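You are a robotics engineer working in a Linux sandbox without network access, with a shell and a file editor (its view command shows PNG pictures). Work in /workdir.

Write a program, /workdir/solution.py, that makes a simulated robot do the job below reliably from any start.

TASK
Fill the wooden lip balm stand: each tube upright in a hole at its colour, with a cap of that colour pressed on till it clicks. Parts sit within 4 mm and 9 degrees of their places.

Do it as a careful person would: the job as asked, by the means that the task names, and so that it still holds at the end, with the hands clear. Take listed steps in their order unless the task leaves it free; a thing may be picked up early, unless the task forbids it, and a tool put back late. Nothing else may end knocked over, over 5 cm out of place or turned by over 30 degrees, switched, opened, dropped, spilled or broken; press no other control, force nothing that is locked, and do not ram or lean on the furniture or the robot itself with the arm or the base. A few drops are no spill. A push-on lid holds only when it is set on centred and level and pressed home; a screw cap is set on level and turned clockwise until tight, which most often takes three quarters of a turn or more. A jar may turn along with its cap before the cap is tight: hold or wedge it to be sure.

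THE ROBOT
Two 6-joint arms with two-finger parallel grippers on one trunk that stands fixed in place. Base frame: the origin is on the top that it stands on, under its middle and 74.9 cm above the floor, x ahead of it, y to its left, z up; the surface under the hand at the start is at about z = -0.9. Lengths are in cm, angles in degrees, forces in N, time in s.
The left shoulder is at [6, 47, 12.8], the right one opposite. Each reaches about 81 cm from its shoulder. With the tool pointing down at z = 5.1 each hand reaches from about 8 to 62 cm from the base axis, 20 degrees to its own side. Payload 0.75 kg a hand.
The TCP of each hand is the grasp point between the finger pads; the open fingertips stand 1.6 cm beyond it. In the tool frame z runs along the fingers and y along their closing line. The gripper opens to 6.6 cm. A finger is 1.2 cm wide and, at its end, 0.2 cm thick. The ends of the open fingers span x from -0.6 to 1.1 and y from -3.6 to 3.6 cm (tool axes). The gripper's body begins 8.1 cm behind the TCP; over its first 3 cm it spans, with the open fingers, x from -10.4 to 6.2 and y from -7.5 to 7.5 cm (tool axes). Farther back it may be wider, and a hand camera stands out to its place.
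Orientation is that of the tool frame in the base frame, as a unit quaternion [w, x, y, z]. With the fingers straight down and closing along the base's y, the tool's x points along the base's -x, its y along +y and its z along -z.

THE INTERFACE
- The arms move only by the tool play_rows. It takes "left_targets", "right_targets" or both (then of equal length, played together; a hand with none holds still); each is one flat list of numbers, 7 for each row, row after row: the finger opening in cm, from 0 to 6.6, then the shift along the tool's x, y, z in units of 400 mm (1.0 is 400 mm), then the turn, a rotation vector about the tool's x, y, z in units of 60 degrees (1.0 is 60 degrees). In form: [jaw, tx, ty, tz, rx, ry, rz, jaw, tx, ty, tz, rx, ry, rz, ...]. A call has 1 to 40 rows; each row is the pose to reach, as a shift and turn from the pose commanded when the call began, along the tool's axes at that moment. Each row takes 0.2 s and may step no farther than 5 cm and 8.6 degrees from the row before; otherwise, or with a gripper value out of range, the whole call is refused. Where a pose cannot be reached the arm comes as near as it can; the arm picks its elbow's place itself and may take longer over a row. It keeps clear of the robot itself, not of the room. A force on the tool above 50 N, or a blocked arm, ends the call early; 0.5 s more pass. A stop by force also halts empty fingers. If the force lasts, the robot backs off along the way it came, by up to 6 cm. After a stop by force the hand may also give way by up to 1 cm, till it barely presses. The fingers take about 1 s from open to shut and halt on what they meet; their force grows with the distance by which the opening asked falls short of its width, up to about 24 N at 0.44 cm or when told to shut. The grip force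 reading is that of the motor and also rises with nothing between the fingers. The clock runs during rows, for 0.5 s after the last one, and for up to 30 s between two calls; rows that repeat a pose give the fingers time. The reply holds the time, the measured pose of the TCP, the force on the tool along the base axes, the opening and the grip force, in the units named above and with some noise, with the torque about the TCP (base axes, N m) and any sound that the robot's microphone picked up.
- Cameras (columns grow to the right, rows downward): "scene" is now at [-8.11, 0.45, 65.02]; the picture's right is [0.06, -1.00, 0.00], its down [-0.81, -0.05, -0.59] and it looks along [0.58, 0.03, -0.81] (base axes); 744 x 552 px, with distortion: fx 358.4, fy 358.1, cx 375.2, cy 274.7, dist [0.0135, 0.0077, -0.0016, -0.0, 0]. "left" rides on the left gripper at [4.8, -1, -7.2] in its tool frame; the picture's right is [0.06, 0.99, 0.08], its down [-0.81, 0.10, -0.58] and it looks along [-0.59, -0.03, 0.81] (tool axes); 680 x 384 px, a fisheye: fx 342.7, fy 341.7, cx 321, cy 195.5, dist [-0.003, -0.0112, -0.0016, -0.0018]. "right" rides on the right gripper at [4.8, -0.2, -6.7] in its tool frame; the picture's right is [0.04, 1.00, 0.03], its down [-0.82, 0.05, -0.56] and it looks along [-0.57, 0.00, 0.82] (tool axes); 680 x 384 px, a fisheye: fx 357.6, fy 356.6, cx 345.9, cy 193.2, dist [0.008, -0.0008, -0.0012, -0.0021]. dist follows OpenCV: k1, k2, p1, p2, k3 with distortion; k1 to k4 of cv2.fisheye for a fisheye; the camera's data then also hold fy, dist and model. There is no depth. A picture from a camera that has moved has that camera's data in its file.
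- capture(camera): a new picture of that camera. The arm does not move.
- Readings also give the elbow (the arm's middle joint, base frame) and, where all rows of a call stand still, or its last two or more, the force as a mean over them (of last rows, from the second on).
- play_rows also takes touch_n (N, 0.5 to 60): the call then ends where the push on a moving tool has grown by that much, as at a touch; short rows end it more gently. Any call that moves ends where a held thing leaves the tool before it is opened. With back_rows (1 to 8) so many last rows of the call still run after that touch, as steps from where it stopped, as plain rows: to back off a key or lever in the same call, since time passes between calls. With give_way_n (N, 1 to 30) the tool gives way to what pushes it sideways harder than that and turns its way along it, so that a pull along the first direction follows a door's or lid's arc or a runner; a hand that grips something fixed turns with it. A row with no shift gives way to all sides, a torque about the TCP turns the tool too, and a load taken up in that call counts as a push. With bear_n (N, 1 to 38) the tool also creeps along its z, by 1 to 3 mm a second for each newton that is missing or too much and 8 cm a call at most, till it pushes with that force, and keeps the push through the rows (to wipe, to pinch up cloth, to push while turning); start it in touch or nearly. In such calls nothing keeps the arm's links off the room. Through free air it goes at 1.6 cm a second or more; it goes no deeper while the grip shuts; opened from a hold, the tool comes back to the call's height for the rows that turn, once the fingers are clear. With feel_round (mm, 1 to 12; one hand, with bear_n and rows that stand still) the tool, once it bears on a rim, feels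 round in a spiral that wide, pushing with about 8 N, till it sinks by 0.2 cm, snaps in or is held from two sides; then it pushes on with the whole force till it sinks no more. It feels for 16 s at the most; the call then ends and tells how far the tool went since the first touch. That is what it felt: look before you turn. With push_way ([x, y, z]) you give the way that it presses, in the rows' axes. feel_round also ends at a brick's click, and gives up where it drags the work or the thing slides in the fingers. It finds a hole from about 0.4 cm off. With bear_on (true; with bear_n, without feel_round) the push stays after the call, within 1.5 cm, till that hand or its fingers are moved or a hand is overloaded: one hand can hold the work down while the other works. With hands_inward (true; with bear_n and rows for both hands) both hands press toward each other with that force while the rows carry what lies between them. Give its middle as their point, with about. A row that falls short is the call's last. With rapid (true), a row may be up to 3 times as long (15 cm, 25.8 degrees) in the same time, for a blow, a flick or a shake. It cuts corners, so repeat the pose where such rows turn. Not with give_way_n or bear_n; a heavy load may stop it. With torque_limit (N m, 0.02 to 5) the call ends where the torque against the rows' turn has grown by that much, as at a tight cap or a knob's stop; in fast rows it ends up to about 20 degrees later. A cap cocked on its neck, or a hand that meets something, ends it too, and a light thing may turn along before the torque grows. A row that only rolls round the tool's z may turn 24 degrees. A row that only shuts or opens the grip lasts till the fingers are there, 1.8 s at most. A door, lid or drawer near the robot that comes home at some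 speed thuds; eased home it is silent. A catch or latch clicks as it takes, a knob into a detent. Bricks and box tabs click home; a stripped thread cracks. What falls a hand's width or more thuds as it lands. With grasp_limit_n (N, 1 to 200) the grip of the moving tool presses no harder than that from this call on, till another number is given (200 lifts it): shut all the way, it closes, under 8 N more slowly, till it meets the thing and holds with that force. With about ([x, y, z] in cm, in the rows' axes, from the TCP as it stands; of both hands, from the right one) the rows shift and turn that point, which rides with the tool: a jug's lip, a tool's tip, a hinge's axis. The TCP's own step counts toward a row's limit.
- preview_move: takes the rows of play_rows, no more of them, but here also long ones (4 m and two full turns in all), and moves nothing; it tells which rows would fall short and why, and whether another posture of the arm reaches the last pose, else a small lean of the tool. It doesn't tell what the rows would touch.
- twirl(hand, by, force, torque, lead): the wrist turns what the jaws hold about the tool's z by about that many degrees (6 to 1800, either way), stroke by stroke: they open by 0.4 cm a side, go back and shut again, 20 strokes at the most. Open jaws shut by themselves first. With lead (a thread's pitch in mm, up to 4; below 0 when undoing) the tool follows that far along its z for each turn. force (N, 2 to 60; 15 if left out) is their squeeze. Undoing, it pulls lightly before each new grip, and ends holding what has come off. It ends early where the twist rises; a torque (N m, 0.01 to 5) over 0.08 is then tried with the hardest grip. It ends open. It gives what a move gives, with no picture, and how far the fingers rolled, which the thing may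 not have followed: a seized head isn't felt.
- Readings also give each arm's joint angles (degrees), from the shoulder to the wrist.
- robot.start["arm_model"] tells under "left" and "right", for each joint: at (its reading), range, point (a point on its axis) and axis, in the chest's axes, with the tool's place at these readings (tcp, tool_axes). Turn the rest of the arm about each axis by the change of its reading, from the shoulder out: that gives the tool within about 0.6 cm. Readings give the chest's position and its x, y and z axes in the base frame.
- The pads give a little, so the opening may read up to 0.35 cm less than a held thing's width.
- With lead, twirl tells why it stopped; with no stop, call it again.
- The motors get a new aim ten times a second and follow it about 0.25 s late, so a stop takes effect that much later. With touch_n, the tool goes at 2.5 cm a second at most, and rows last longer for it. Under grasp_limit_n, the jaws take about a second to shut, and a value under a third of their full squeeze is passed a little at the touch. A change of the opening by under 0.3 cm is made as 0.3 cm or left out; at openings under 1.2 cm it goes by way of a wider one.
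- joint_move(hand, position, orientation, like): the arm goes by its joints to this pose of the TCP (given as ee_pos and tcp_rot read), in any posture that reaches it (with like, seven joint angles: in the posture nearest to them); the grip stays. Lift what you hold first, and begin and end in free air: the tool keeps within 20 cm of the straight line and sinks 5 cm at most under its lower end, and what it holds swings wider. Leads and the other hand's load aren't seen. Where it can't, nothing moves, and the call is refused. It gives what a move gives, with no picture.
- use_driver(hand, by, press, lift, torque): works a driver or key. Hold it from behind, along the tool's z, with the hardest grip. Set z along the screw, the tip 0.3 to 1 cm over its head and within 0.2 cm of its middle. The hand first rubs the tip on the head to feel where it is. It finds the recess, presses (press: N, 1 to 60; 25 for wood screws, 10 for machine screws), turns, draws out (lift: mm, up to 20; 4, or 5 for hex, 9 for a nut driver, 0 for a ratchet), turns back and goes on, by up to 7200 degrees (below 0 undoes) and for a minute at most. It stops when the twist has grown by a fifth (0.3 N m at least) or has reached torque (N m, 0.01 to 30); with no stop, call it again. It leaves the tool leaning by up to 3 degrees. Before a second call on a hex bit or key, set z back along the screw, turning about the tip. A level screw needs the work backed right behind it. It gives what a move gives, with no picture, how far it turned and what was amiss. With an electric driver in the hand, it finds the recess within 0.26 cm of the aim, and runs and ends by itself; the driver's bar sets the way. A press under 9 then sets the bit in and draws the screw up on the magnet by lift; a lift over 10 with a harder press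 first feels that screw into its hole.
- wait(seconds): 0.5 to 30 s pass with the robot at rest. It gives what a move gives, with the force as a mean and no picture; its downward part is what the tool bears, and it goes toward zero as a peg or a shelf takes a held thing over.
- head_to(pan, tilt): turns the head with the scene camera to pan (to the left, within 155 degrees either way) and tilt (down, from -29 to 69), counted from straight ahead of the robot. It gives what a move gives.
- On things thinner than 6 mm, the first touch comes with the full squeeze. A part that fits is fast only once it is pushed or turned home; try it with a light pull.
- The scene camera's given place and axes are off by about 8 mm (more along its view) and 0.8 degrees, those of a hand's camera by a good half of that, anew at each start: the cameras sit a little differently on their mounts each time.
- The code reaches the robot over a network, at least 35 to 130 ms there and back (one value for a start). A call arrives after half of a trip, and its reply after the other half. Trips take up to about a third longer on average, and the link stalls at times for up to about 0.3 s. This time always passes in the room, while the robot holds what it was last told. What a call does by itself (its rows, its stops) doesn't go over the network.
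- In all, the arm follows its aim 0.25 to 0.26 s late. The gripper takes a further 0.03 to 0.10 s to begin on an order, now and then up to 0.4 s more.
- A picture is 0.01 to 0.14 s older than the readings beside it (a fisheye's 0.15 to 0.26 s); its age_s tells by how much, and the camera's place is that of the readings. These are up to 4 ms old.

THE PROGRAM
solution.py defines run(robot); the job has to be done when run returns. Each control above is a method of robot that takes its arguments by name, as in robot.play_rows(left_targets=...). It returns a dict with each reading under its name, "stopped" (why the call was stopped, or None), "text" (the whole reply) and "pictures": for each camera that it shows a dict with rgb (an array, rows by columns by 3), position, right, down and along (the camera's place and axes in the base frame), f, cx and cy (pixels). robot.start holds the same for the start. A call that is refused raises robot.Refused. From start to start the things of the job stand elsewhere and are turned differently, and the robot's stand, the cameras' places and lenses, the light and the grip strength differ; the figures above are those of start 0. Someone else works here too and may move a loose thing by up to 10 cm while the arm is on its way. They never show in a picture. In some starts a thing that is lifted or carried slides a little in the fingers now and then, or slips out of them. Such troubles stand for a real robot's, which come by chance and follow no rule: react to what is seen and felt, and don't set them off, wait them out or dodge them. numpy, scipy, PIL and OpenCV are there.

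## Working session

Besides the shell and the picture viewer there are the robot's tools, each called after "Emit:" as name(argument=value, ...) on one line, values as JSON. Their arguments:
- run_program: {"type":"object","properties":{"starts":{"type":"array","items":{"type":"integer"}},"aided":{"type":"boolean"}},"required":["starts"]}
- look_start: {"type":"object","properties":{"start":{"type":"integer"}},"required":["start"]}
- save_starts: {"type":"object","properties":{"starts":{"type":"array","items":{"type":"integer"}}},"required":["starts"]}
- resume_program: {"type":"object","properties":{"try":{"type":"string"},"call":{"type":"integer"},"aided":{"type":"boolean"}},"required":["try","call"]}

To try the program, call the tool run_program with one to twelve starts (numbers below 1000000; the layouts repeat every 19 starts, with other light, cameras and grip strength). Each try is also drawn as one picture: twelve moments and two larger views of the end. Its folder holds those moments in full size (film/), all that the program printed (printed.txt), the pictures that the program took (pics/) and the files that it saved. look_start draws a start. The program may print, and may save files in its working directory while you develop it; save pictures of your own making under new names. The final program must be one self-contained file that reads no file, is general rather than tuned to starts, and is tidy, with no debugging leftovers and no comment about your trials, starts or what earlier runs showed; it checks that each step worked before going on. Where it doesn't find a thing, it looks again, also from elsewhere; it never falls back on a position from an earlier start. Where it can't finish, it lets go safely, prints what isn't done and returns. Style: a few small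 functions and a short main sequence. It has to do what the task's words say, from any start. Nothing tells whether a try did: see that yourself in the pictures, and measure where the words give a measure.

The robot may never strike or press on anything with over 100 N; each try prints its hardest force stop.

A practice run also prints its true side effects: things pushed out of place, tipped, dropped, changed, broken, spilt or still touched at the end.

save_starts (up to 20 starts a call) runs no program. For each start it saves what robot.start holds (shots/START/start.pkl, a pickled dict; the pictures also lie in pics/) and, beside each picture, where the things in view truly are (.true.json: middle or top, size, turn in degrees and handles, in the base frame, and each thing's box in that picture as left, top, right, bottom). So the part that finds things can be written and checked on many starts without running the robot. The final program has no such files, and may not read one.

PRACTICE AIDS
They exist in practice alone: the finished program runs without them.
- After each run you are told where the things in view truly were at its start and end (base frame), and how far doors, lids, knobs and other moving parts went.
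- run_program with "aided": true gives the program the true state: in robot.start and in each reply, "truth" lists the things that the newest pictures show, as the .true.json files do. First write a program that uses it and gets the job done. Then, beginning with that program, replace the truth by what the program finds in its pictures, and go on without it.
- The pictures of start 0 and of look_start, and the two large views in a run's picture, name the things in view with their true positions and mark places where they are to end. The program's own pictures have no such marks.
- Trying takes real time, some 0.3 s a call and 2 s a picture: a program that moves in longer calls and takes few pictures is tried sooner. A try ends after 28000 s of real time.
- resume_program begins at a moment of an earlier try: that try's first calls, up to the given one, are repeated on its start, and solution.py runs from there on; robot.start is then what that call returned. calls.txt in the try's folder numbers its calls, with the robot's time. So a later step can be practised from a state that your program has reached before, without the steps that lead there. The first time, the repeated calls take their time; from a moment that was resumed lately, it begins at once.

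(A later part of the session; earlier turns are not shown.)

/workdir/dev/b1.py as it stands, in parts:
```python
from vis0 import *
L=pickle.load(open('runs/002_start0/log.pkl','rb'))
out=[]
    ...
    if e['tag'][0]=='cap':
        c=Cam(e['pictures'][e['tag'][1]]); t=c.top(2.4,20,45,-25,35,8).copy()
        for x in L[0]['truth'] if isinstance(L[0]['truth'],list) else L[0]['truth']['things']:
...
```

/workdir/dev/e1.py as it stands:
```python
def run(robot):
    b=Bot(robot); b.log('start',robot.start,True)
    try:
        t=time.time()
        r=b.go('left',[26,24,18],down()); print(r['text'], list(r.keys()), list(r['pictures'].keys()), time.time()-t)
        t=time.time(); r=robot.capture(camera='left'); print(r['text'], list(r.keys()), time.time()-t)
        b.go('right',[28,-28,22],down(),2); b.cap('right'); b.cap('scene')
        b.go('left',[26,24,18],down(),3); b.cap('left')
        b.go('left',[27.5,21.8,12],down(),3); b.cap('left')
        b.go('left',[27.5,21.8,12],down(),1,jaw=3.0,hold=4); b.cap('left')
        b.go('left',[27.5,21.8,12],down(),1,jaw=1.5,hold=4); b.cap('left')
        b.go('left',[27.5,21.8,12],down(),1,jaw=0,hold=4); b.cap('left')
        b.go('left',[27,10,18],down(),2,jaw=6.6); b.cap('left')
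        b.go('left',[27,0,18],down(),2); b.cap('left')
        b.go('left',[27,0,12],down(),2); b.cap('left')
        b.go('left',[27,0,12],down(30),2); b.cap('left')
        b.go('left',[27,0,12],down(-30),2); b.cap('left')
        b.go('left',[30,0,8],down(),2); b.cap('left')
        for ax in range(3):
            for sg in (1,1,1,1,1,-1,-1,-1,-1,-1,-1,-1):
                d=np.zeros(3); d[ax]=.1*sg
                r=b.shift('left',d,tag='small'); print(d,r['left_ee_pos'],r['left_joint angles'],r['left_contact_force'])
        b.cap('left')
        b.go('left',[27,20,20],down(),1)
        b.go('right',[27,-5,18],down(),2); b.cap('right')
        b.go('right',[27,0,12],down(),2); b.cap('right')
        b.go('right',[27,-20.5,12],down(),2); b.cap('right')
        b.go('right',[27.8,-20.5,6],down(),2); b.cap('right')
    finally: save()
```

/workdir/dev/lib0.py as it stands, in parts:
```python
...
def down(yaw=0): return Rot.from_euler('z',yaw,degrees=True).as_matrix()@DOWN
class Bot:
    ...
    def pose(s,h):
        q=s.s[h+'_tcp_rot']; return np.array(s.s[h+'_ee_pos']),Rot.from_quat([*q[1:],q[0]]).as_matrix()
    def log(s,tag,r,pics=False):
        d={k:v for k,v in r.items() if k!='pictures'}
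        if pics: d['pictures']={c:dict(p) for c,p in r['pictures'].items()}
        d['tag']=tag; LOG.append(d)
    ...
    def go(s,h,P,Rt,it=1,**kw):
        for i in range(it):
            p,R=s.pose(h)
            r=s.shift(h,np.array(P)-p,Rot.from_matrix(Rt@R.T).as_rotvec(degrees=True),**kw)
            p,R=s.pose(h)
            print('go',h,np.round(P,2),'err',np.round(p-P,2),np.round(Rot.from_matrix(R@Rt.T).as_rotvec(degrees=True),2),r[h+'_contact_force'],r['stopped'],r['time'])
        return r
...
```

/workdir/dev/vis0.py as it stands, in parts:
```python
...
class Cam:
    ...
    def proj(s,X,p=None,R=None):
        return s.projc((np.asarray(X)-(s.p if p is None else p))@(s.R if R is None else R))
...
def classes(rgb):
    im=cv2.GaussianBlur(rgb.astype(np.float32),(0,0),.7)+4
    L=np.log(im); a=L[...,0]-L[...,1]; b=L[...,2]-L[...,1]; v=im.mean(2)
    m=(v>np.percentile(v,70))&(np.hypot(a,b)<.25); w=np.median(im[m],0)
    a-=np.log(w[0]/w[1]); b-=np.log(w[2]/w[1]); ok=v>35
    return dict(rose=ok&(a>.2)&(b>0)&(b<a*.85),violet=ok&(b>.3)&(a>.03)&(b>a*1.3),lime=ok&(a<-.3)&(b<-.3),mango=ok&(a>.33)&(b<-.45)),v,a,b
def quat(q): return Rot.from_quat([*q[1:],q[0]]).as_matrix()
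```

View /workdir/v/a.png

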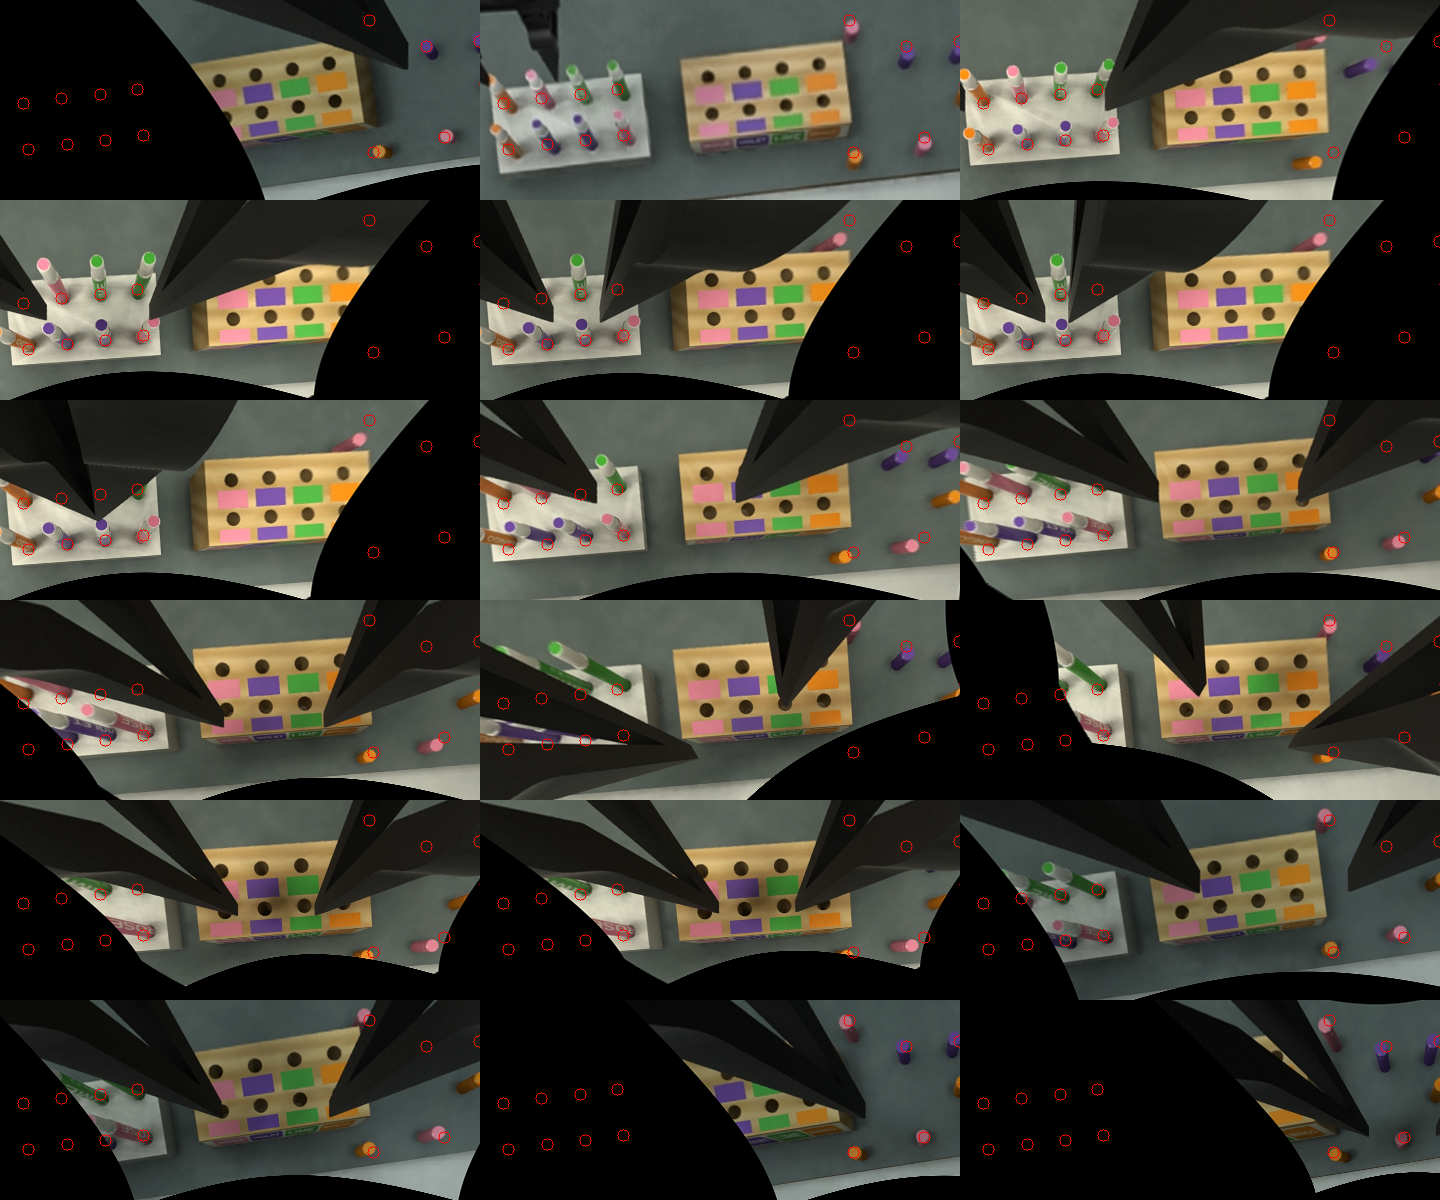

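```bash
cd /workdir; cat > dev/b2.py <<'EOF'
from vis0 import *
L=pickle.load(open('runs/002_start0/log.pkl','rb'))
tr=L[0]['truth']
order=['rose','violet','lime','mango']
# geometry: pitch, rowgap, hole r, label half w, back label u0,u1, front label u0,u1, disc r, z tube top ; stand x,y,z,yaw
G0=np.array([4.6,5.4,.8,1.8,-.9,1.3,-5.6,-4.1,.52,33.4,-.3,3,7.])
def model(G):
    p,q,r,w,b0,b1,f0,f1,rd,x,y,z,yaw=G; P=[];N=[];K=[]
    for j in range(4):
        v=(1.5-j)*p
        for u in(-q/2,q/2):
            for t in np.arange(16)*np.pi/8: n=np.array([np.cos(t),np.sin(t),0]); P.append([u,v,0]+r*n);N.append(n);K.append(('hole','wood'))
        for u0,u1 in((b0,b1),(f0,f1)):
            for s in np.linspace(-.85,.85,8):
                P+=[[u0,v+s*w,0],[u1,v+s*w,0]];N+=[[-1,0,0],[1,0,0]];K+=[(order[j],'wood')]*2
            for s in np.linspace(.2,.8,4):
                P+=[[u0+s*(u1-u0),v-w,0],[u0+s*(u1-u0),v+w,0]];N+=[[0,-1,0],[0,1,0]];K+=[(order[j],'wood')]*2
    R=Rot.from_euler('z',yaw,degrees=True).as_matrix(); P=list(np.array(P)@R.T+[x,y,z]); N=list(np.array(N)@R.T)
    for o in tr:
        if 'tube' in o['name']:
            for t in np.arange(16)*np.pi/8: n=np.array([np.cos(t),np.sin(t),0]); P.append(np.array([*o['centre'][:2],6.68])+rd*n);N.append(n);K.append((o['name'].split()[0],'white'))
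    return np.array(P),np.array(N),K
def edges(c,M,P,N,K,p,R,reach):
    uv=c.proj(P,p,R); T=np.cross([0,0,1],N); t=c.proj(P+.01*T,p,R)-uv; n=np.c_[t[:,1],-t[:,0]]; n*=np.sign(((c.proj(P+.01*N,p,R)-uv)*n).sum(1))[:,None]; n/=np.linalg.norm(n,axis=1)[:,None]
    s=np.arange(-reach-4,reach+4.01,.5); xy=(uv[:,None]+s[:,None]*n[:,None]).astype(np.float32)
    S={k:cv2.remap(m.astype(np.float32),xy,None,cv2.INTER_LINEAR) for k,m in M.items()}
    I=np.array([S[k[0]][i] for i,k in enumerate(K)]); O=np.array([S[k[1]][i] for i,k in enumerate(K)])
    m=len(s)-16; sc=sum(I[:,8-k:8-k+m] for k in(3,4,5,6))*sum(O[:,8+k:8+k+m] for k in(3,4))/8
    sc=ni.uniform_filter1d(sc,3,axis=1)-.002*abs(s[8:-8]); j=sc.argmax(1)+8; ok=sc.max(1)>.6
    C=cv2.remap(c.rgb.astype(np.float32),xy,None,cv2.INTER_LINEAR); i=np.arange(len(P))
    for it in range(2):
        j=j.clip(6,len(s)-7); W=C[i[:,None],j[:,None]+np.arange(-5,6)]; d=W[:,-1]-W[:,0]; f=(W*d[:,None]).sum(2); g=np.diff(f,axis=1).clip(0)**2
        off=s[j]+(g*(np.arange(10)-4.5)*.5).sum(1)/(g.sum(1)+1e-9); j=np.round((off-s[0])*2).astype(int)
    return uv+off[:,None]*n,n,ok
def pose(c,x): return c.p+x[:3],Rot.from_rotvec(x[3:],degrees=True).as_matrix()@c.R
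V=[]
for e in L:
    if e['tag'][0]=='cap':
        h=e['tag'][1]; c=Cam(e['pictures'][h]); M,v,a,b=classes(c.rgb)
        hi=cv2.dilate(v,np.ones((15,15))); M['wood']=(a>.05)&(a<.33)&(b<-.15)&(v>.6*hi)&(v>50); M['hole']=(v<.55*hi)&(a>.08)&(b<-.15); M['white']=(np.hypot(a,b)<.25)&(v>90)
        V.append(dict(e=e,h=h,c=c,M=M))
G=G0.copy(); P,N,K=model(G)
rng=np.random.default_rng(0)
def fit(w,x,reaches):
    c=w['c']
    for reach in reaches:
        E,n,ok=edges(c,w['M'],P,N,K,*pose(c,x),reach)
        f=lambda x: np.r_[((c.proj(P[ok],*pose(c,x))-E[ok])*n[ok]).sum(1),x*[.3,.3,.3,.1,.1,.1]]
        r=least_squares(f,x,loss='cauchy',f_scale=reach/5); x=r.x
    w.update(E=E,n=n,ok=ok)
    return (abs(r.fun)<1.5).sum(),x
for w in V:
    x0={'left':[0,0,0,0,0,4.],'right':[0,0,0,0,0,-1.],'scene':np.zeros(6)}[w['h']]
    w['x']=max([fit(w,x0+rng.normal(size=6)*.4*(k>0),(18,12,8,5)) for k in range(4)],key=lambda a:a[0])[1]
for it in range(3):
    for w in V: w['x']=fit(w,w['x'],(4,3))[1]
    def f(z):
        P=model(z[:13])[0]
        return np.concatenate([((w['c'].proj(P[w['ok']],*pose(w['c'],z[13+6*i:19+6*i]))-w['E'][w['ok']])*w['n'][w['ok']]).sum(1) for i,w in enumerate(V)])
    r=least_squares(f,np.r_[G,np.concatenate([w['x'] for w in V])],loss='cauchy',f_scale=.5,max_nfev=15); G=r.x[:13]; P,N,K=model(G)
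    for i,w in enumerate(V): w['x']=r.x[13+6*i:19+6*i]
    print(G.round(3).tolist(),np.median(abs(r.fun)))
for w in V:
    h=w['h']; p,R=pose(w['c'],w['x'])
    if h=='scene': print(h,w['x']); continue
    t=np.array(w['e'][h+'_ee_pos']); tt=p+R@w['c'].R.T@(t-w['c'].p)
    print(h,t,w['ok'].sum(),'tcp err',tt-t,'rot err',w['x'][3:],'tool',quat(w['e'][h+'_tcp_rot']).T@w['x'][3:],w['e'][h+'_joint angles'])
pickle.dump((G,V),open('v/b2.pkl','wb'))
EOF
time python dev/b2.py
```

```text
[4.561, 4.917, 0.828, 1.804, -0.927, 1.218, -5.276, -3.702, 0.521, 33.676, -0.154, 2.885, 7.03] 0.31600146537471463
[4.578, 4.589, 0.815, 1.812, -1.007, 1.111, -5.033, -3.5, 0.518, 33.622, -0.048, 3.156, 7.163] 0.16672643582369445
[4.566, 4.575, 0.816, 1.807, -1.004, 1.108, -5.019, -3.491, 0.518, 33.58, 0.017, 3.216, 7.126] 0.1603560305569832
right [ 28.01 -27.98  22.07] 277 tcp err [-0.1   0.26 -0.56] rot err [ 1.13  0.54 -1.09] tool [-1.13  0.53  1.09] [40.8, -13.0, 0.0, 105.5, 0.1, 87.3, 40.6]
scene [-0.29 -0.11 -0.71  0.26 -0.62  0.66]
left [25.94 24.   18.05] 432 tcp err [-0.13 -0.11 -0.29] rot err [-1.1   0.7   2.54] tool [ 1.1   0.69 -2.54] [49.1, -9.5, 0.0, 109.8, 0.0, 79.7, 48.9]
left [27.51 21.81 11.96] 355 tcp err [-0.03 -0.02 -0.21] rot err [-1.01  0.7   2.98] tool [ 1.    0.7  -2.98] [49.6, -1.5, 0.0, 113.0, -0.2, 68.4, 49.6]
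left [27.33 21.9  11.79] 345 tcp err [-0.06 -0.03 -0.23] rot err [-0.95  0.65  2.98] tool [ 0.97  0.69 -2.97] [49.7, -1.2, 0.0, 113.0, -0.2, 68.8, 49.8]
left [27.32 21.89 11.77] 347 tcp err [-0.06 -0.03 -0.22] rot err [-0.95  0.66  2.99] tool [ 0.97  0.69 -2.97] [49.7, -1.2, 0.0, 113.0, -0.1, 68.8, 49.6]
left [27.43 21.78 11.82] 338 tcp err [-0.05 -0.01 -0.19] rot err [-0.97  0.65  2.96] tool [ 0.98  0.66 -2.96] [49.7, -1.2, 0.0, 112.9, -0.1, 68.5, 49.3]
left [27.01  9.98 17.95] 336 tcp err [ 0.07  0.11 -0.29] rot err [-0.68  1.11  2.38] tool [ 0.67  1.12 -2.38] [60.5, 13.4, 0.0, 81.7, -0.1, 85.1, 60.5]
left [27.   -0.17 18.09] 377 tcp err [ 0.18  0.33 -0.34] rot err [-0.49  1.06  1.83] tool [ 0.49  1.05 -1.83] [66.1, 34.4, 0.0, 48.1, -0.1, 97.4, 65.9]
left [26.85 -0.16 11.62] 271 tcp err [ 0.22  0.29 -0.28] rot err [-0.55  1.04  2.3 ] tool [ 0.57  1.05 -2.29] [66.1, 34.4, 0.0, 60.7, 0.3, 85.5, 65.9]
left [26.9   0.16 11.79] 310 tcp err [ 0.2   0.44 -0.25] rot err [-0.51  1.43  2.28] tool [-0.28  1.52 -2.27] [65.9, 33.7, 0.0, 61.5, 0.1, 85.4, 96.0]
left [27.05  0.07 12.01] 287 tcp err [ 0.18  0.18 -0.31] rot err [-1.06  0.82  2.29] tool [ 1.33  0.18 -2.29] [65.9, 33.6, 0.0, 61.3, -0.1, 85.2, 35.7]
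left [29.95 -0.01  7.83] 201 tcp err [ 0.24  0.32 -0.2 ] rot err [-0.76  0.83  2.45] tool [ 0.78  0.84 -2.44] [62.9, 38.4, 0.0, 60.8, 0.2, 81.2, 62.9]
left [30.33 -0.08  7.79] 207 tcp err [ 0.24  0.31 -0.2 ] rot err [-0.76  0.89  2.47] tool [ 0.75  0.9  -2.46] [62.6, 38.7, 0.0, 60.3, 0.2, 81.1, 63.2]
right [27.05 -5.04 18.13] 317 tcp err [-0.02 -0.22 -0.5 ] rot err [ 0.66  1.02 -0.99] tool [-0.66  1.02  0.99] [63.4, 22.5, 0.0, 67.8, -0.2, 89.8, 63.4]
right [27.02  0.08 12.02] 277 tcp err [ 0.01 -0.29 -0.44] rot err [ 0.64  0.86 -1.1 ] tool [-0.63  0.87  1.1 ] [66.0, 34.0, 0.0, 60.6, 0.0, 85.6, 66.1]
right [ 26.99 -20.53  11.99] 130 tcp err [ 0.04  0.09 -0.52] rot err [ 1.03  0.85 -1.56] tool [-1.04  0.84  1.56] [51.4, -0.4, 0.0, 111.6, 0.3, 68.6, 51.1]
right [ 27.76 -20.59   5.9 ] 20 tcp err [ 0.02  0.45 -0.68] rot err [ 0.33 -0.69 -3.03] tool [-0.33 -0.68  3.03] [50.6, 5.9, 0.0, 116.7, -0.1, 57.6, 50.4]
real	0m19.682s
user	0m24.821s
sys	0m0.270s
```

```bash
cd /workdir; cat > dev/f1.py <<'EOF'
from vis0 import *
out=[]
for i,h in ((3,'left'),(4,'left'),(4,'right'),(5,'left')):
    s=pickle.load(open(f'shots/{i}/start.pkl','rb')); c=Cam(s['pictures'][h]); R=quat(s[h+'_tcp_rot']); t=np.array(s[h+'_ee_pos'])
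    for sg in(-1,1):
        P=np.array([[x,3.3*sg,z] for z in(1.6,0) for x in(-.6,0,.6)]); uv=c.proj(P@R.T+t); o=uv[1].astype(int)-[45,35]
        im=cv2.resize(c.rgb[o[1]:o[1]+120,o[0]:o[0]+90],None,fx=4,fy=4,interpolation=cv2.INTER_CUBIC); im=(255*(im/255)**.5).astype(np.uint8)
        for q in uv: cv2.circle(im,tuple(((q-o+.5)*4).astype(int).tolist()),3,(255,0,0))
        out.append(im)
cv2.imwrite('v/a.png',np.vstack([np.hstack(out[:4]),np.hstack(out[4:])])[...,::-1])
for i in range(8):
  for h in('left','right'):
    s=pickle.load(open(f'shots/{i}/start.pkl','rb')); c=Cam(s['pictures'][h]); R=quat(s[h+'_tcp_rot']); t=np.array(s[h+'_ee_pos'])
    print(i,h,R.T@(c.p-t),R.T@c.R[:,2],R.T@c.R[:,0],c.K[0,0],c.K[:2,2])
EOF
python dev/f1.py
```

```text
0 left [ 4.86 -1.06 -7.1 ] [-0.59 -0.03  0.81] [0.06 0.99 0.08] 342.7 [321.  195.5]
0 right [ 4.89 -0.1  -6.72] [-0.57 -0.    0.82] [0.04 1.   0.03] 357.6 [345.9 193.2]
1 left [ 4.74 -0.06 -6.98] [-0.55  0.07  0.83] [ 0.03  1.   -0.07] 368.0 [335.8 195.8]
1 right [ 4.61 -0.18 -6.73] [-0.54  0.01  0.84] [-0.06  1.   -0.05] 348.2 [335. 194.]
2 left [ 5.3  -0.19 -6.91] [-0.63  0.02  0.78] [0.08 1.   0.04] 370.9 [340.2 189. ]
2 right [ 4.81  0.72 -6.62] [-0.53  0.02  0.85] [-0.09  0.99 -0.09] 343.7 [337.8 188. ]
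3 left [ 4.89 -0.56 -6.98] [-0.63  0.11  0.77] [0.17 0.99 0.  ] 363.5 [356.8 188.2]
3 right [ 5.09  0.52 -6.57] [-0.57 -0.01  0.82] [0.01 1.   0.03] 342.3 [330.5 199. ]
4 left [ 5.25 -0.24 -6.78] [-0.59  0.01  0.8 ] [0.12 0.99 0.08] 352.8 [329.  203.5]
4 right [ 5.44  0.2  -7.03] [-0.61  0.    0.8 ] [-0.04  1.   -0.04] 360.0 [347.8 188.9]
5 left [ 5.63 -0.69 -6.92] [-0.6   0.02  0.8 ] [ 0.01  1.   -0.01] 350.2 [336.3 184.1]
5 right [ 5.01  0.06 -6.85] [-0.5  -0.04  0.86] [-0.03  1.    0.03] 346.4 [341.4 199.8]
6 left [ 5.37 -0.03 -6.53] [-0.58  0.05  0.82] [ 0.    1.   -0.07] 340.8 [333.8 187. ]
6 right [ 4.9   0.47 -6.84] [-0.59  0.03  0.81] [-0.02  1.   -0.05] 335.7 [349.4 189.5]
7 left [ 5.46 -0.64 -6.83] [-0.52 -0.    0.85] [0.13 0.99 0.08] 363.2 [335.5 192.3]
7 right [ 5.61  0.37 -6.99] [-0.52  0.03  0.85] [-0.08  0.99 -0.08] 352.4 [340.4 191. ]
```

View /workdir/v/a.png

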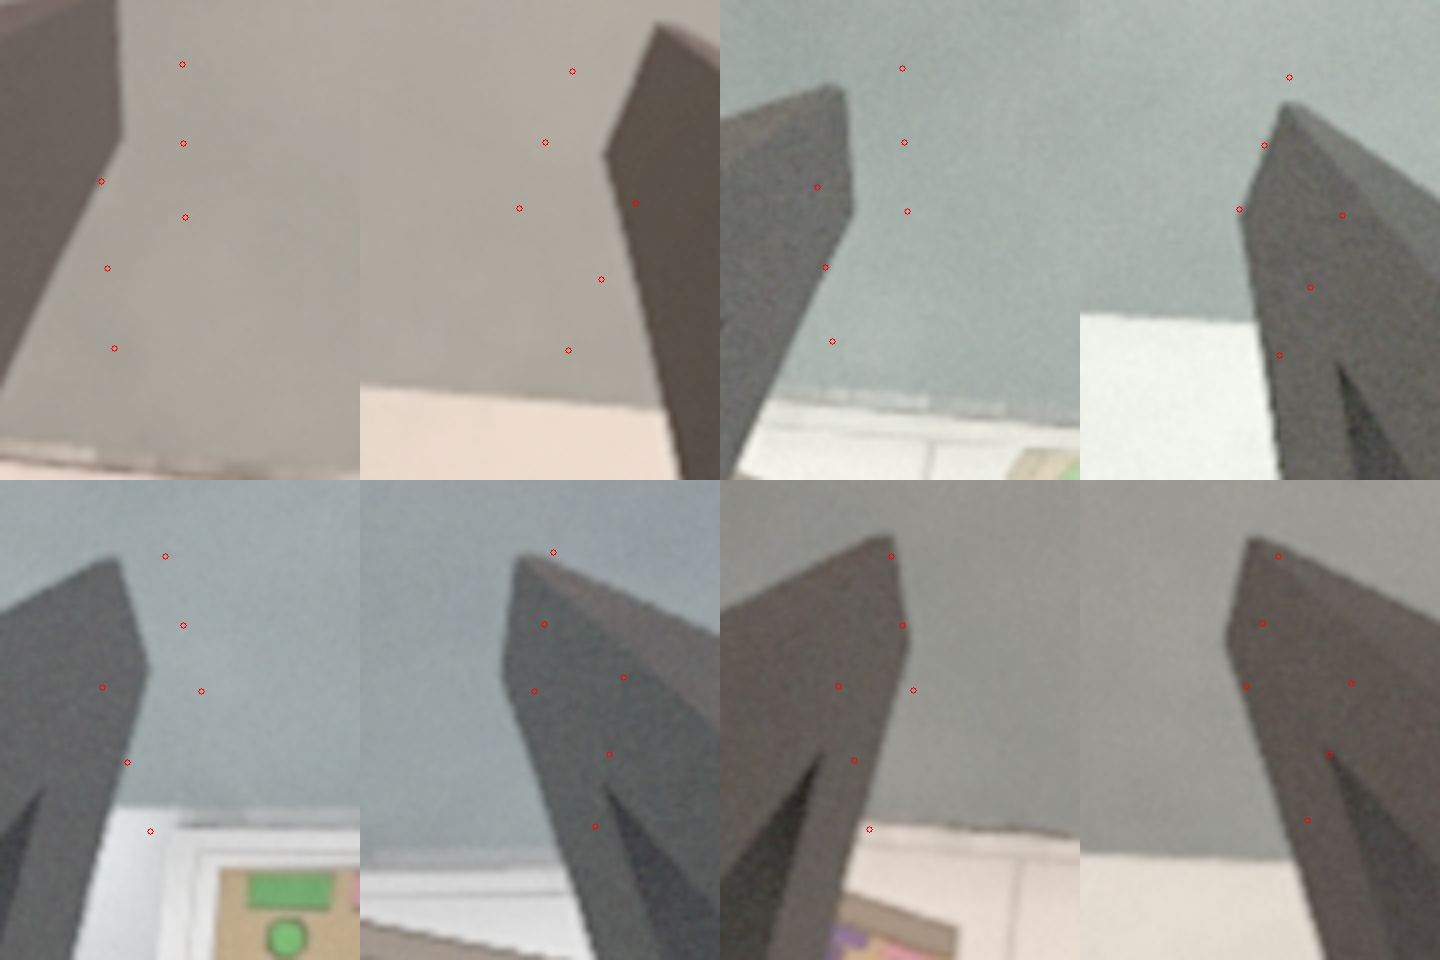

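```bash
cd /workdir; cat > dev/f2.py <<'EOF'
from vis0 import *
def model(G,half=3.3):
    w,sf,t,sy,dy=G; P=[];T=[]
    for sg in(-1,1):
        y=sg*half
        pts=np.array([[w+sf*3,y+sg*(t+sy*3),-1.4],[w,y+sg*t,1.6],[w,y,1.6],[-w,y,1.6],[-w-sf*4,y+sg*dy*4,-2.4]])
        for a,b,n,lo,hi in((0,1,14,.05,.92),(2,3,10,.15,.85),(3,4,20,.04,.98)):
            for s in np.linspace(lo,hi,n): P.append(pts[a]+s*(pts[b]-pts[a])); T.append((pts[b]-pts[a])*-sg)
    return np.array(P),np.array(T)
def edges(c,v,P,T,p,R,reach):
    uv=c.proj(P,p,R); t=c.proj(P+.01*T,p,R)-uv; n=np.c_[t[:,1],-t[:,0]]; n/=np.linalg.norm(n,axis=1)[:,None]
    s=np.arange(-reach-3,reach+3.01,.5); xy=(uv[:,None]+s[:,None]*n[:,None]).astype(np.float32)
    S=cv2.remap(v,xy,None,cv2.INTER_LINEAR,borderMode=cv2.BORDER_REPLICATE); l=np.log(S+5); g=l[:,9:-3]-l[:,3:-9]
    j=g.argmax(1)+6; ok=g.max(1)>.25; i=np.arange(len(P))
    for it in range(2):
        j=j.clip(5,len(s)-6); W=S[i[:,None],j[:,None]+np.arange(-5,6)]; g=np.diff(W,axis=1).clip(0)**2
        off=s[j]+(g*(np.arange(10)-4.5)*.5).sum(1)/(g.sum(1)+1e-9); j=np.round((off-s[0])*2).astype(int)
    return uv+off[:,None]*n,n,ok
def pose(w,x): return w['p']+x[:3],Rot.from_rotvec(x[3:],degrees=True).as_matrix()@w['R']
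V=[]
for i in range(8):
  for h in('left','right'):
    s=pickle.load(open(f'shots/{i}/start.pkl','rb')); c=Cam(s['pictures'][h]); R=quat(s[h+'_tcp_rot']); t=np.array(s[h+'_ee_pos'])
    V.append(dict(c=c,p=R.T@(c.p-t),R=R.T@c.R,v=cv2.GaussianBlur(c.rgb.astype(np.float32).mean(2),(0,0),.7),x=np.zeros(6),name=(i,h)))
G=np.array([.48,.2,.2,.3,0]); PR=np.array([1,1,1,1,1,1.])*.7
for it in range(3):
    P,T=model(G)
    for w in V:
        for reach in ((30,20,10,5) if it<2 else (3,)):
            E,n,ok=edges(w['c'],w['v'],P,T,*pose(w,w['x']),reach); w.update(E=E,n=n,ok=ok)
            w['x']=least_squares(lambda x:np.r_[((w['c'].proj(P[ok],*pose(w,x))-E[ok])*n[ok]).sum(1),np.tile(x*PR,reach**2//4)],w['x'],loss='soft_l1',f_scale=reach/8).x
    def f(z):
        P=model(z[:5])[0]
        return np.concatenate([np.r_[((w['c'].proj(P[w['ok']],*pose(w,z[5+6*i:11+6*i]))-w['E'][w['ok']])*w['n'][w['ok']]).sum(1),z[5+6*i:11+6*i]*PR] for i,w in enumerate(V)])
    r=least_squares(f,np.r_[G,np.concatenate([w['x'] for w in V])],loss='soft_l1',f_scale=.4,max_nfev=30); G=r.x[:5]
    for i,w in enumerate(V): w['x']=r.x[5+6*i:11+6*i]
    print(G.round(3).tolist(),np.median(abs(r.fun)))
for w in V: print(w['name'],w['x'],w['ok'].sum(),pose(w,w['x'])[0])
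X=np.array([w['x'] for w in V]); print(X.mean(0),X.std(0))
P,T=model(G); print(np.median([((w['c'].proj(P,*pose(w,w['x']))-w['E'])*w['n']).sum(1) for w in V],axis=0))
EOF
time python dev/f2.py
```

```text
[0.492, 0.253, 0.213, 0.31, 0.049] 0.09789968904360463
[0.495, 0.255, 0.194, 0.309, 0.051] 0.0939913628909621
[0.498, 0.254, 0.182, 0.313, 0.051] 0.09016429688568375
(0, 'left') [-0.36  0.07  0.17  0.18 -1.15  0.33] 88 [ 4.49 -0.99 -6.93]
(0, 'right') [-0.24 -0.13  0.36  0.44 -0.76  0.71] 88 [ 4.64 -0.23 -6.36]
(1, 'left') [-0.03  0.02 -0.12 -0.4  -0.63  0.05] 88 [ 4.71 -0.04 -7.09]
(1, 'right') [-0.18 -0.03  0.53  0.24 -0.76  0.39] 88 [ 4.42 -0.21 -6.2 ]
(2, 'left') [-1.02 -0.28  1.25  0.07 -0.99  0.13] 88 [ 4.28 -0.47 -5.66]
(2, 'right') [-0.11 -0.01  0.19 -0.82 -0.42 -0.  ] 88 [ 4.7   0.71 -6.43]
(3, 'left') [-0.95  0.1   1.1   0.3  -0.96 -0.01] 88 [ 3.94 -0.46 -5.89]
(3, 'right') [-0.95 -0.14  0.5  -0.29 -1.06 -0.03] 88 [ 4.14  0.39 -6.07]
(4, 'left') [-0.14  0.14  0.55 -0.33 -0.37 -0.15] 88 [ 5.11 -0.1  -6.23]
(4, 'right') [-0.15  0.27  0.07 -0.14  0.09 -0.32] 88 [ 5.29  0.47 -6.96]
(5, 'left') [-0.07  0.14 -0.5   0.28  0.45 -0.06] 88 [ 5.56 -0.55 -7.43]
(5, 'right') [-0.08 -0.24 -0.54  0.22 -0.51  0.33] 88 [ 4.93 -0.19 -7.39]
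(6, 'left') [-0.48  0.37  0.08 -0.63 -0.35 -0.48] 88 [ 4.89  0.34 -6.45]
(6, 'right') [-0.13 -0.29  0.03  0.11 -0.47  0.16] 88 [ 4.77  0.19 -6.81]
(7, 'left') [ 0.17  0.44 -0.53 -0.33  0.62 -0.31] 88 [ 5.64 -0.2  -7.36]
(7, 'right') [-0.16 -0.02  0.17 -0.32  0.36  0.22] 88 [ 5.45  0.35 -6.82]
[-0.31  0.03  0.21 -0.09 -0.43  0.06] [0.35 0.21 0.5  0.36 0.53 0.29]
[-0.   -0.02 -0.03  0.02  0.04  0.01 -0.02  0.04 -0.02  0.01 -0.    0.02  0.01  0.06 -0.01 -0.02 -0.03 -0.    0.07 -0.01 -0.02 -0.02 -0.04 -0.04 -0.04 -0.04  0.02  0.01  0.04  0.04 -0.    0.06  0.01
 -0.   -0.01 -0.01  0.01  0.03 -0.02 -0.02 -0.05  0.05 -0.02 -0.06  0.01  0.05  0.01  0.03 -0.06  0.03  0.04 -0.02 -0.03  0.01  0.01  0.01 -0.08 -0.05  0.02  0.03 -0.   -0.04 -0.02  0.02 -0.01  0.04
 -0.01 -0.05  0.    0.04  0.02  0.01 -0.03 -0.02  0.05  0.02  0.    0.02  0.05 -0.   -0.03  0.04  0.01  0.03  0.07  0.08  0.05  0.03]
real	0m4.973s
user	0m7.496s
sys	0m0.102s
```

```bash
cd /workdir; cat > dev/f3.py <<'EOF'
src=open('dev/f2.py').read(); exec(src[:src.index('V=[]')])
L=pickle.load(open('runs/002_start0/log.pkl','rb'))
G=np.array([0.498, 0.254, 0.182, 0.313, 0.051]); PR=np.ones(6)*.7
V=[]
for s in L:
    if s['tag'][:2]==('cap','left'):
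        h='left'; c=Cam(s['pictures'][h]); R=quat(s[h+'_tcp_rot']); t=np.array(s[h+'_ee_pos'])
        w=dict(c=c,p=R.T@(c.p-t),R=R.T@c.R,v=cv2.GaussianBlur(c.rgb.astype(np.float32).mean(2),(0,0),.7),x=np.array([-0.36,0.07,0.17,0.18,-1.15,0.33]),o=s['left_opening'])
        print(w['p'],Rot.from_matrix(w['R']).as_rotvec(degrees=True),end=' ')
        if V: w['p'],w['R']=V[0]['p'],V[0]['R']
        if w['o']<1: print(); continue
        P,T=model(G,w['o']/2)
        for reach in (10,5,3):
            E,n,ok=edges(w['c'],w['v'],P,T,*pose(w,w['x']),reach); w.update(E=E,n=n,ok=ok)
            r=least_squares(lambda x:np.r_[((w['c'].proj(P[ok],*pose(w,x))-E[ok])*n[ok]).sum(1),np.tile(x*PR,reach**2//9)],w['x'],loss='soft_l1',f_scale=reach/8); w['x']=r.x
        print(w['o'],w['x'],ok.sum(),np.median(abs(r.fun))); V.append(w)
def f(z): return np.concatenate([((w['c'].proj(model(G,w['o']/2*z[7]+z[6])[0][w['ok']],*pose(w,z[:6]))-w['E'][w['ok']])*w['n'][w['ok']]).sum(1) for w in V[:4]]+[z[:6]*PR,[(z[7]-1)*1000]])
r=least_squares(f,np.r_[V[0]['x'],0,1],loss='soft_l1',f_scale=.4); print(r.x.round(3).tolist(),np.median(abs(r.fun)))
EOF
time python dev/f3.py
```

```text
[ 4.84 -1.07 -7.13] [-25.06 -30.2   81.86] 6.6 [-0.35  0.06  0.2   0.16 -1.19  0.24] 84 0.0984516229938957
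[ 4.86 -1.05 -7.13] [-25.04 -30.23  81.87] 6.6 [-0.34  0.07  0.21  0.21 -1.29  0.28] 86 0.07140073154539786
[ 4.83 -1.05 -7.14] [-25.11 -30.33  81.84] 3.0 [-0.5   0.15  0.24  0.65 -0.36  0.41] 88 0.3721954276776927
[ 4.82 -1.05 -7.14] [-25.04 -30.29  81.87] 1.5 [-0.63  0.26  0.46  1.14 -0.15  0.8 ] 87 0.6993855162416922
[ 4.84 -1.06 -7.1 ] [-25.02 -30.32  81.78] 
[ 4.85 -1.06 -7.11] [-25.06 -30.29  81.81] 6.57 [-0.34  0.09  0.2   0.33 -1.26  0.37] 88 0.0877007387440174
[ 4.85 -1.09 -7.13] [-24.98 -30.27  81.84] 6.57 [-0.34  0.1   0.19  0.34 -1.23  0.38] 87 0.09215030593437956
[ 4.85 -1.06 -7.12] [-24.97 -30.23  81.83] 6.57 [-0.34  0.1   0.2   0.32 -1.25  0.39] 85 0.08669549888956508
[ 4.87 -1.05 -7.11] [-24.98 -30.23  81.81] 6.57 [-0.35  0.08  0.19  0.25 -1.18  0.34] 82 0.12805434811517885
[ 4.85 -1.06 -7.12] [-25.07 -30.25  81.7 ] 6.57 [-0.34  0.08  0.2   0.3  -1.32  0.32] 81 0.11468072321675715
[ 4.84 -1.04 -7.13] [-24.99 -30.26  81.84] 6.57 [-0.35  0.1   0.19  0.33 -1.21  0.38] 80 0.10832681672165267
[ 4.86 -1.05 -7.11] [-25.08 -30.26  81.83] 6.57 [-0.35  0.08  0.19  0.27 -1.19  0.31] 80 0.09849830089540983
[-0.327, 0.061, -0.002, 0.287, -0.802, 0.271, 0.054, 1.0] 0.3052507573892442
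real	0m0.891s
user	0m0.952s
sys	0m0.092s
```

```bash
cd /workdir; cat >> dev/f3.py <<'EOF'
print('----')
inner=np.tile(np.r_[np.zeros(14),np.ones(30)],2)>0
for use_outer in (0,1):
  def f(z,full=False):
    o=[]
    for w in V[:4]:
        ok=w['ok']&(inner|bool(use_outer))|full
        o.append(((w['c'].proj(model(z[7:],w['o']/2+z[6])[0][ok],*pose(w,z[:6]))-w['E'][ok])*w['n'][ok]).sum(1))
    return o if full else np.concatenate(o+[z[:6]*PR,(z[7:]-G)*.3])
  r=least_squares(f,np.r_[V[0]['x'],0,G],loss='soft_l1',f_scale=.4); print(r.x.round(3).tolist(),np.median(abs(r.fun)))
for o in f(r.x,True): print(o[::3].round(1))
EOF
time python dev/f3.py | sed -n '/----/,$p'
```

```text
----
[-0.217, -0.022, 0.146, -0.37, -0.14, 0.33, -0.004, 0.202, 0.37, 0.182, 0.313, 0.102] 0.10542710568771256
[0.118, -0.054, 0.495, -0.454, -4.461, 0.09, -0.002, 0.493, 0.281, 0.237, 0.432, 0.097] 0.1470633959955514
[-0.4 -0.1 -0.2 -0.3 -0.2 -0.2  0.2  0.2  0.2 -0.2 -0.4 -0.1 -0.1 -0.3 -0.4 -0.   0.1 -0.1 -0.1 -0.1 -0.1  0.1  0.4 -1.3  0.2  0.1  0.1  0.5  0.2  0.2]
[-4.3 -0.2 -0.2 -0.3 -0.3 -0.3  0.2  0.1  0.1  0.  -1.  -0.1 -0.1 -0.2 -0.4 -0.1  0.1 -0.  -0.1  0.  -0.2  0.   0.4  0.2  0.2  0.2  0.1  0.1  0.1  0.1]
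[-0.  -0.1 -0.2 -0.1 -0.  -0.2  0.4  0.1 -0.2  0.1 -0.2 -0.1 -0.1 -0.3 -0.2 -0.1  0.2  0.4  0.1  0.3 -0.1 -0.  -0.  -0.  -0.1 -0.   0.1 -0.2 -0.  -0. ]
[-0.  -0.   0.1  0.1  0.2  0.6 -0.1  0.3 -0.2 -1.7  0.2  2.4  2.4  1.   0.5  0.2  0.2  0.3  0.5  0.2 -0.1 -0.  -0.  -0.2 -0.2  0.   0.1  0.   0.1  0.2]
real	0m1.602s
user	0m1.719s
sys	0m0.070s
```

```bash
cd /workdir; cat > dev/e2.py <<'EOF'
def jac(b,h):
    m=b.r.start['arm_model'][h]; q=b.s[h+'_joint angles']; R=np.eye(3); t=np.zeros(3); A=[]
    for j in (0,1,3,4,5,6):
        ax=R@m['axis'][j]; pt=R@m['point'][j]+t; A.append((ax,pt))
        Q=Rot.from_rotvec(ax*(q[j]-m['at'][j]),degrees=True).as_matrix(); R=Q@R; t=Q@(t-pt)+pt
    tcp=R@m['tcp']+t
    return np.array([np.r_[np.cross(ax,tcp-pt)*np.pi/180,ax] for ax,pt in A]).T
def reapproach(b,h,e,prof,amp=1.5):
    J=jac(b,h); dn=np.linalg.solve(J,[0,0,-1,0,0,0]); s=-np.sign(dn); s[[0,3,5]]=1
    back=J@(s*np.array([1,1,1.3,.7,.7,.7])*amp); p,R=b.pose(h)
    rows=[]
    for f in prof:
        d=e+back*f; rows.append([b.jaw[h],*(R.T@d[:3]/40),*(R.T@d[3:]/60)])
    b.rows(h,rows); return back,dn
def run(robot):
    b=Bot(robot); rng=np.random.default_rng(0); h='left'
    b.go('right',[28,-28,22],down())
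    for P0 in ([33,-6,10],[30,6,10],[28,28,10]):
      b.go(h,P0,down(),2)
      for name,prof in dict(fast=[1,1,.5,0,0],mid=[1,1,.6,.3,.1,0,0],slow=[1,1,.6,.4,.3,.2,.15,.1,.05,0,0],dither=[(-1)**k*(1-k/16)*.7 for k in range(17)]+[0]).items():
        E=[]
        for k in range(9):
            P=P0+rng.normal(size=3)*.15
            err=lambda: np.r_[P-b.pose(h)[0],Rot.from_matrix(down()@b.pose(h)[1].T).as_rotvec(degrees=True)]
            back,dn=reapproach(b,h,err(),prof); E.append(err())
        print(P0,name,'first',np.round(E[0],2),'rms',np.sqrt(np.mean(np.square(E[1:]),0)).round(3))
      print(back.round(2),dn.round(2))
EOF
cat dev/lib0.py dev/e2.py > solution.py; sed -i 's/pts=np.array(\(.*\))$/pts=np.array(\1)+[.25,0,0]/; s/PR=np.array(\[1,1,1,1,1,1.\])\*.7/PR=np.array([.7,.7,.7,2,2,2.])/' dev/f2.py; python dev/f2.py | head -20
```

```text
[0.495, 0.249, 0.198, 0.307, 0.044] 0.09913965884751035
[0.498, 0.252, 0.176, 0.3, 0.047] 0.09885153730568409
[0.502, 0.25, 0.159, 0.304, 0.046] 0.09646600838048498
(0, 'left') [-0.17  0.07  0.14  0.22 -0.8   0.34] 88 [ 4.69 -0.99 -6.96]
(0, 'right') [-0.05 -0.14  0.33  0.41 -0.39  0.67] 88 [ 4.84 -0.24 -6.39]
(1, 'left') [ 0.16  0.03 -0.15 -0.37 -0.24  0.08] 88 [ 4.9  -0.03 -7.12]
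(1, 'right') [ 0.01 -0.03  0.5   0.22 -0.38  0.35] 88 [ 4.62 -0.22 -6.23]
(2, 'left') [-0.82 -0.28  1.23  0.07 -0.65  0.1 ] 88 [ 4.48 -0.47 -5.68]
(2, 'right') [ 0.09 -0.01  0.16 -0.83 -0.08  0.02] 88 [ 4.9   0.7  -6.46]
(3, 'left') [-0.75  0.11  1.08  0.32 -0.62 -0.01] 88 [ 4.14 -0.46 -5.91]
(3, 'right') [-0.74 -0.14  0.48 -0.3  -0.74 -0.02] 88 [ 4.34  0.39 -6.09]
(4, 'left') [ 0.06  0.15  0.52 -0.29 -0.03 -0.12] 88 [ 5.31 -0.09 -6.26]
(4, 'right') [ 0.05  0.27  0.05 -0.12  0.35 -0.29] 88 [ 5.49  0.48 -6.98]
(5, 'left') [ 0.11  0.15 -0.54  0.31  0.82 -0.05] 88 [ 5.75 -0.55 -7.46]
(5, 'right') [ 0.12 -0.25 -0.57  0.2  -0.16  0.29] 88 [ 5.12 -0.19 -7.42]
(6, 'left') [-0.29  0.38  0.05 -0.61 -0.01 -0.44] 88 [ 5.09  0.35 -6.47]
(6, 'right') [ 0.06 -0.29  0.    0.07 -0.09  0.14] 88 [ 4.96  0.18 -6.84]
(7, 'left') [ 0.36  0.45 -0.57 -0.26  0.98 -0.25] 88 [ 5.82 -0.19 -7.39]
(7, 'right') [ 0.03 -0.02  0.14 -0.32  0.72  0.23] 88 [ 5.64  0.35 -6.85]
[-0.11  0.03  0.18 -0.08 -0.08  0.07] [0.35 0.22 0.5  0.35 0.53 0.27]
```

Emit:
run_program(starts=[0], aided=true)

```text
start 0: the program ran to its end; ended at 233 s after 115 calls; force stops 0; side effects: none; picture: runs/003_start0/film.png
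truly, at the start (base frame, cm): rose balm tube middle [28.1, 17.1, 3.5], turned 14.0 degrees; rose balm tube middle [32.7, 27.3, 3.5], turned 150.0 degrees; violet balm tube middle [27.5, 21.8, 3.5], turned 28.0 degrees; violet balm tube middle [26.9, 26.6, 3.5], turned 140.0 degrees; lime balm tube middle [33.8, 17.8, 3.5], turned 111.0 degrees; lime balm tube middle [33.2, 22.5, 3.5], turned -63.0 degrees; mango balm tube middle [26.3, 31.4, 3.5], turned -19.0 degrees; mango balm tube middle [32.1, 32.1, 3.5], turned 175.0 degrees; balm cap middle [42.5, -11.2, 0.9], turned 94.0 degrees; balm cap middle [27.8, -20.5, 0.9], turned -136.0 degrees; balm cap middle [39.8, -24.9, 0.9], turned 77.0 degrees; balm cap middle [39.2, -18.3, 0.9], turned -162.0 degrees; balm cap middle [37.9, -33.8, 0.9], turned 51.0 degrees; balm cap middle [41.0, -29.2, 0.9], turned 141.0 degrees; balm cap middle [34.4, -25.7, 0.9], turned -36.0 degrees; balm cap middle [26.0, -11.7, 0.9], turned -66.0 degrees
truly, at the end (base frame, cm): rose balm tube middle [28.1, 17.1, 3.5], turned 14.0 degrees; rose balm tube middle [32.7, 27.3, 3.5], turned 150.0 degrees; violet balm tube middle [27.5, 21.8, 3.5], turned 28.0 degrees; violet balm tube middle [26.9, 26.6, 3.5], turned 140.0 degrees; lime balm tube middle [33.8, 17.8, 3.5], turned 111.0 degrees; lime balm tube middle [33.2, 22.5, 3.5], turned -63.0 degrees; mango balm tube middle [26.3, 31.4, 3.5], turned -19.0 degrees; mango balm tube middle [32.1, 32.1, 3.5], turned 175.0 degrees; balm cap middle [42.5, -11.2, 0.9], turned 94.0 degrees; balm cap middle [27.8, -20.5, 0.9], turned -136.0 degrees; balm cap middle [39.8, -24.9, 0.9], turned 77.0 degrees; balm cap middle [39.2, -18.3, 0.9], turned -162.0 degrees; balm cap middle [37.9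, -33.8, 0.9], turned 51.0 degrees; balm cap middle [41.0, -29.2, 0.9], turned 141.0 degrees; balm cap middle [34.4, -25.7, 0.9], turned -36.0 degrees; balm cap middle [26.0, -11.7, 0.9], turned -66.0 degrees
go right [ 28 -28  22] err [ 0.05  0.19 -0.04] [0.11 0.   0.11] [1.0, 1.6, 1.2] None 2.2
go left [33 -6 10] err [0.31 2.26 1.49] [ 0.23 -0.23 -0.11] [0.9, 1.9, 0.1] None 4.8
go left [33 -6 10] err [0.31 2.25 1.3 ] [ 0.34 -0.11  0.11] [-0.2, 1.0, 0.5] None 5.6
[33, -6, 10] fast first [-0.01 -2.05 -1.01 -0.34  0.11 -0.11] rms [0.758 1.448 0.823 0.384 0.516 0.198]
[33, -6, 10] mid first [ 1.07 -1.09 -0.14  0.34 -0.34  0.23] rms [1.489 0.738 0.321 0.391 0.369 0.433]
[33, -6, 10] slow first [ 1.49 -0.61  1.67 -0.8  -0.92  0.57] rms [1.892 0.625 1.037 0.462 1.001 0.588]
[33, -6, 10] dither first [ 1.89 -0.45  0.35  0.34 -0.8   0.57] rms [1.916 0.43  0.986 0.275 0.916 0.547]
[-1.71 -0.78 -0.53  0.12  1.17 -0.71] [-0.   -6.73 15.43 -0.03 -8.71 -0.14]
go left [30  6 10] err [-0.36 -0.27  0.1 ] [-0.34  0.11 -0.23] [1.5, -2.6, -0.2] None 36.6
go left [30  6 10] err [ 0.05 -0.02  0.02] [-0.34  0.11 -0.23] [1.9, -3.4, 0.0] None 37.6
[30, 6, 10] fast first [-0.03  0.06 -0.84  0.69  1.03 -0.23] rms [0.03  0.067 0.203 0.243 0.218 0.207]
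[30, 6, 10] mid first [ 0.06  0.04 -0.1   0.    0.    0.11] rms [0.031 0.043 0.095 0.186 0.134 0.198]
[30, 6, 10] slow first [-0.12  0.13 -0.18  0.57  0.    0.11] rms [0.06  0.061 0.098 0.292 0.286 0.115]
[30, 6, 10] dither first [-0.12 -0.39  0.31 -0.69 -0.46 -0.34] rms [0.072 0.069 0.227 0.309 0.07  0.14 ]
[-1.04 -1.37  2.23 -2.58 -0.35 -0.19] [ 0.    0.51  1.15  0.   -1.65 -0.01]
go left [28 28 10] err [-0.12 -0.32  0.05] [-0.34  0.    0.11] [1.7, -1.6, -0.5] None 135.8
go left [28 28 10] err [ 0.01 -0.02  0.02] [-0.23 -0.23 -0.11] [1.4, -2.1, -0.8] None 136.8
[28, 28, 10] fast first [ 0.01  0.1  -0.36  0.34  0.11 -0.23] rms [0.056 0.073 0.046 0.186 0.233 0.24 ]
[28, 28, 10] mid first [-0.04 -0.03  0.05 -0.23  0.11  0.11] rms [0.062 0.057 0.071 0.275 0.172 0.284]
[28, 28, 10] slow first [ 0.01 -0.02  0.05  0.    0.23  0.11] rms [0.04  0.082 0.096 0.243 0.186 0.128]
[28, 28, 10] dither first [ 0.01 -0.31  0.39 -0.57 -0.34 -0.34] rms [0.049 0.088 0.047 0.229 0.19  0.316]
[-0.07 -1.37  1.67 -2.28 -1.2   0.02] [-0.    0.9   1.16 -0.   -2.06  0.  ]
```

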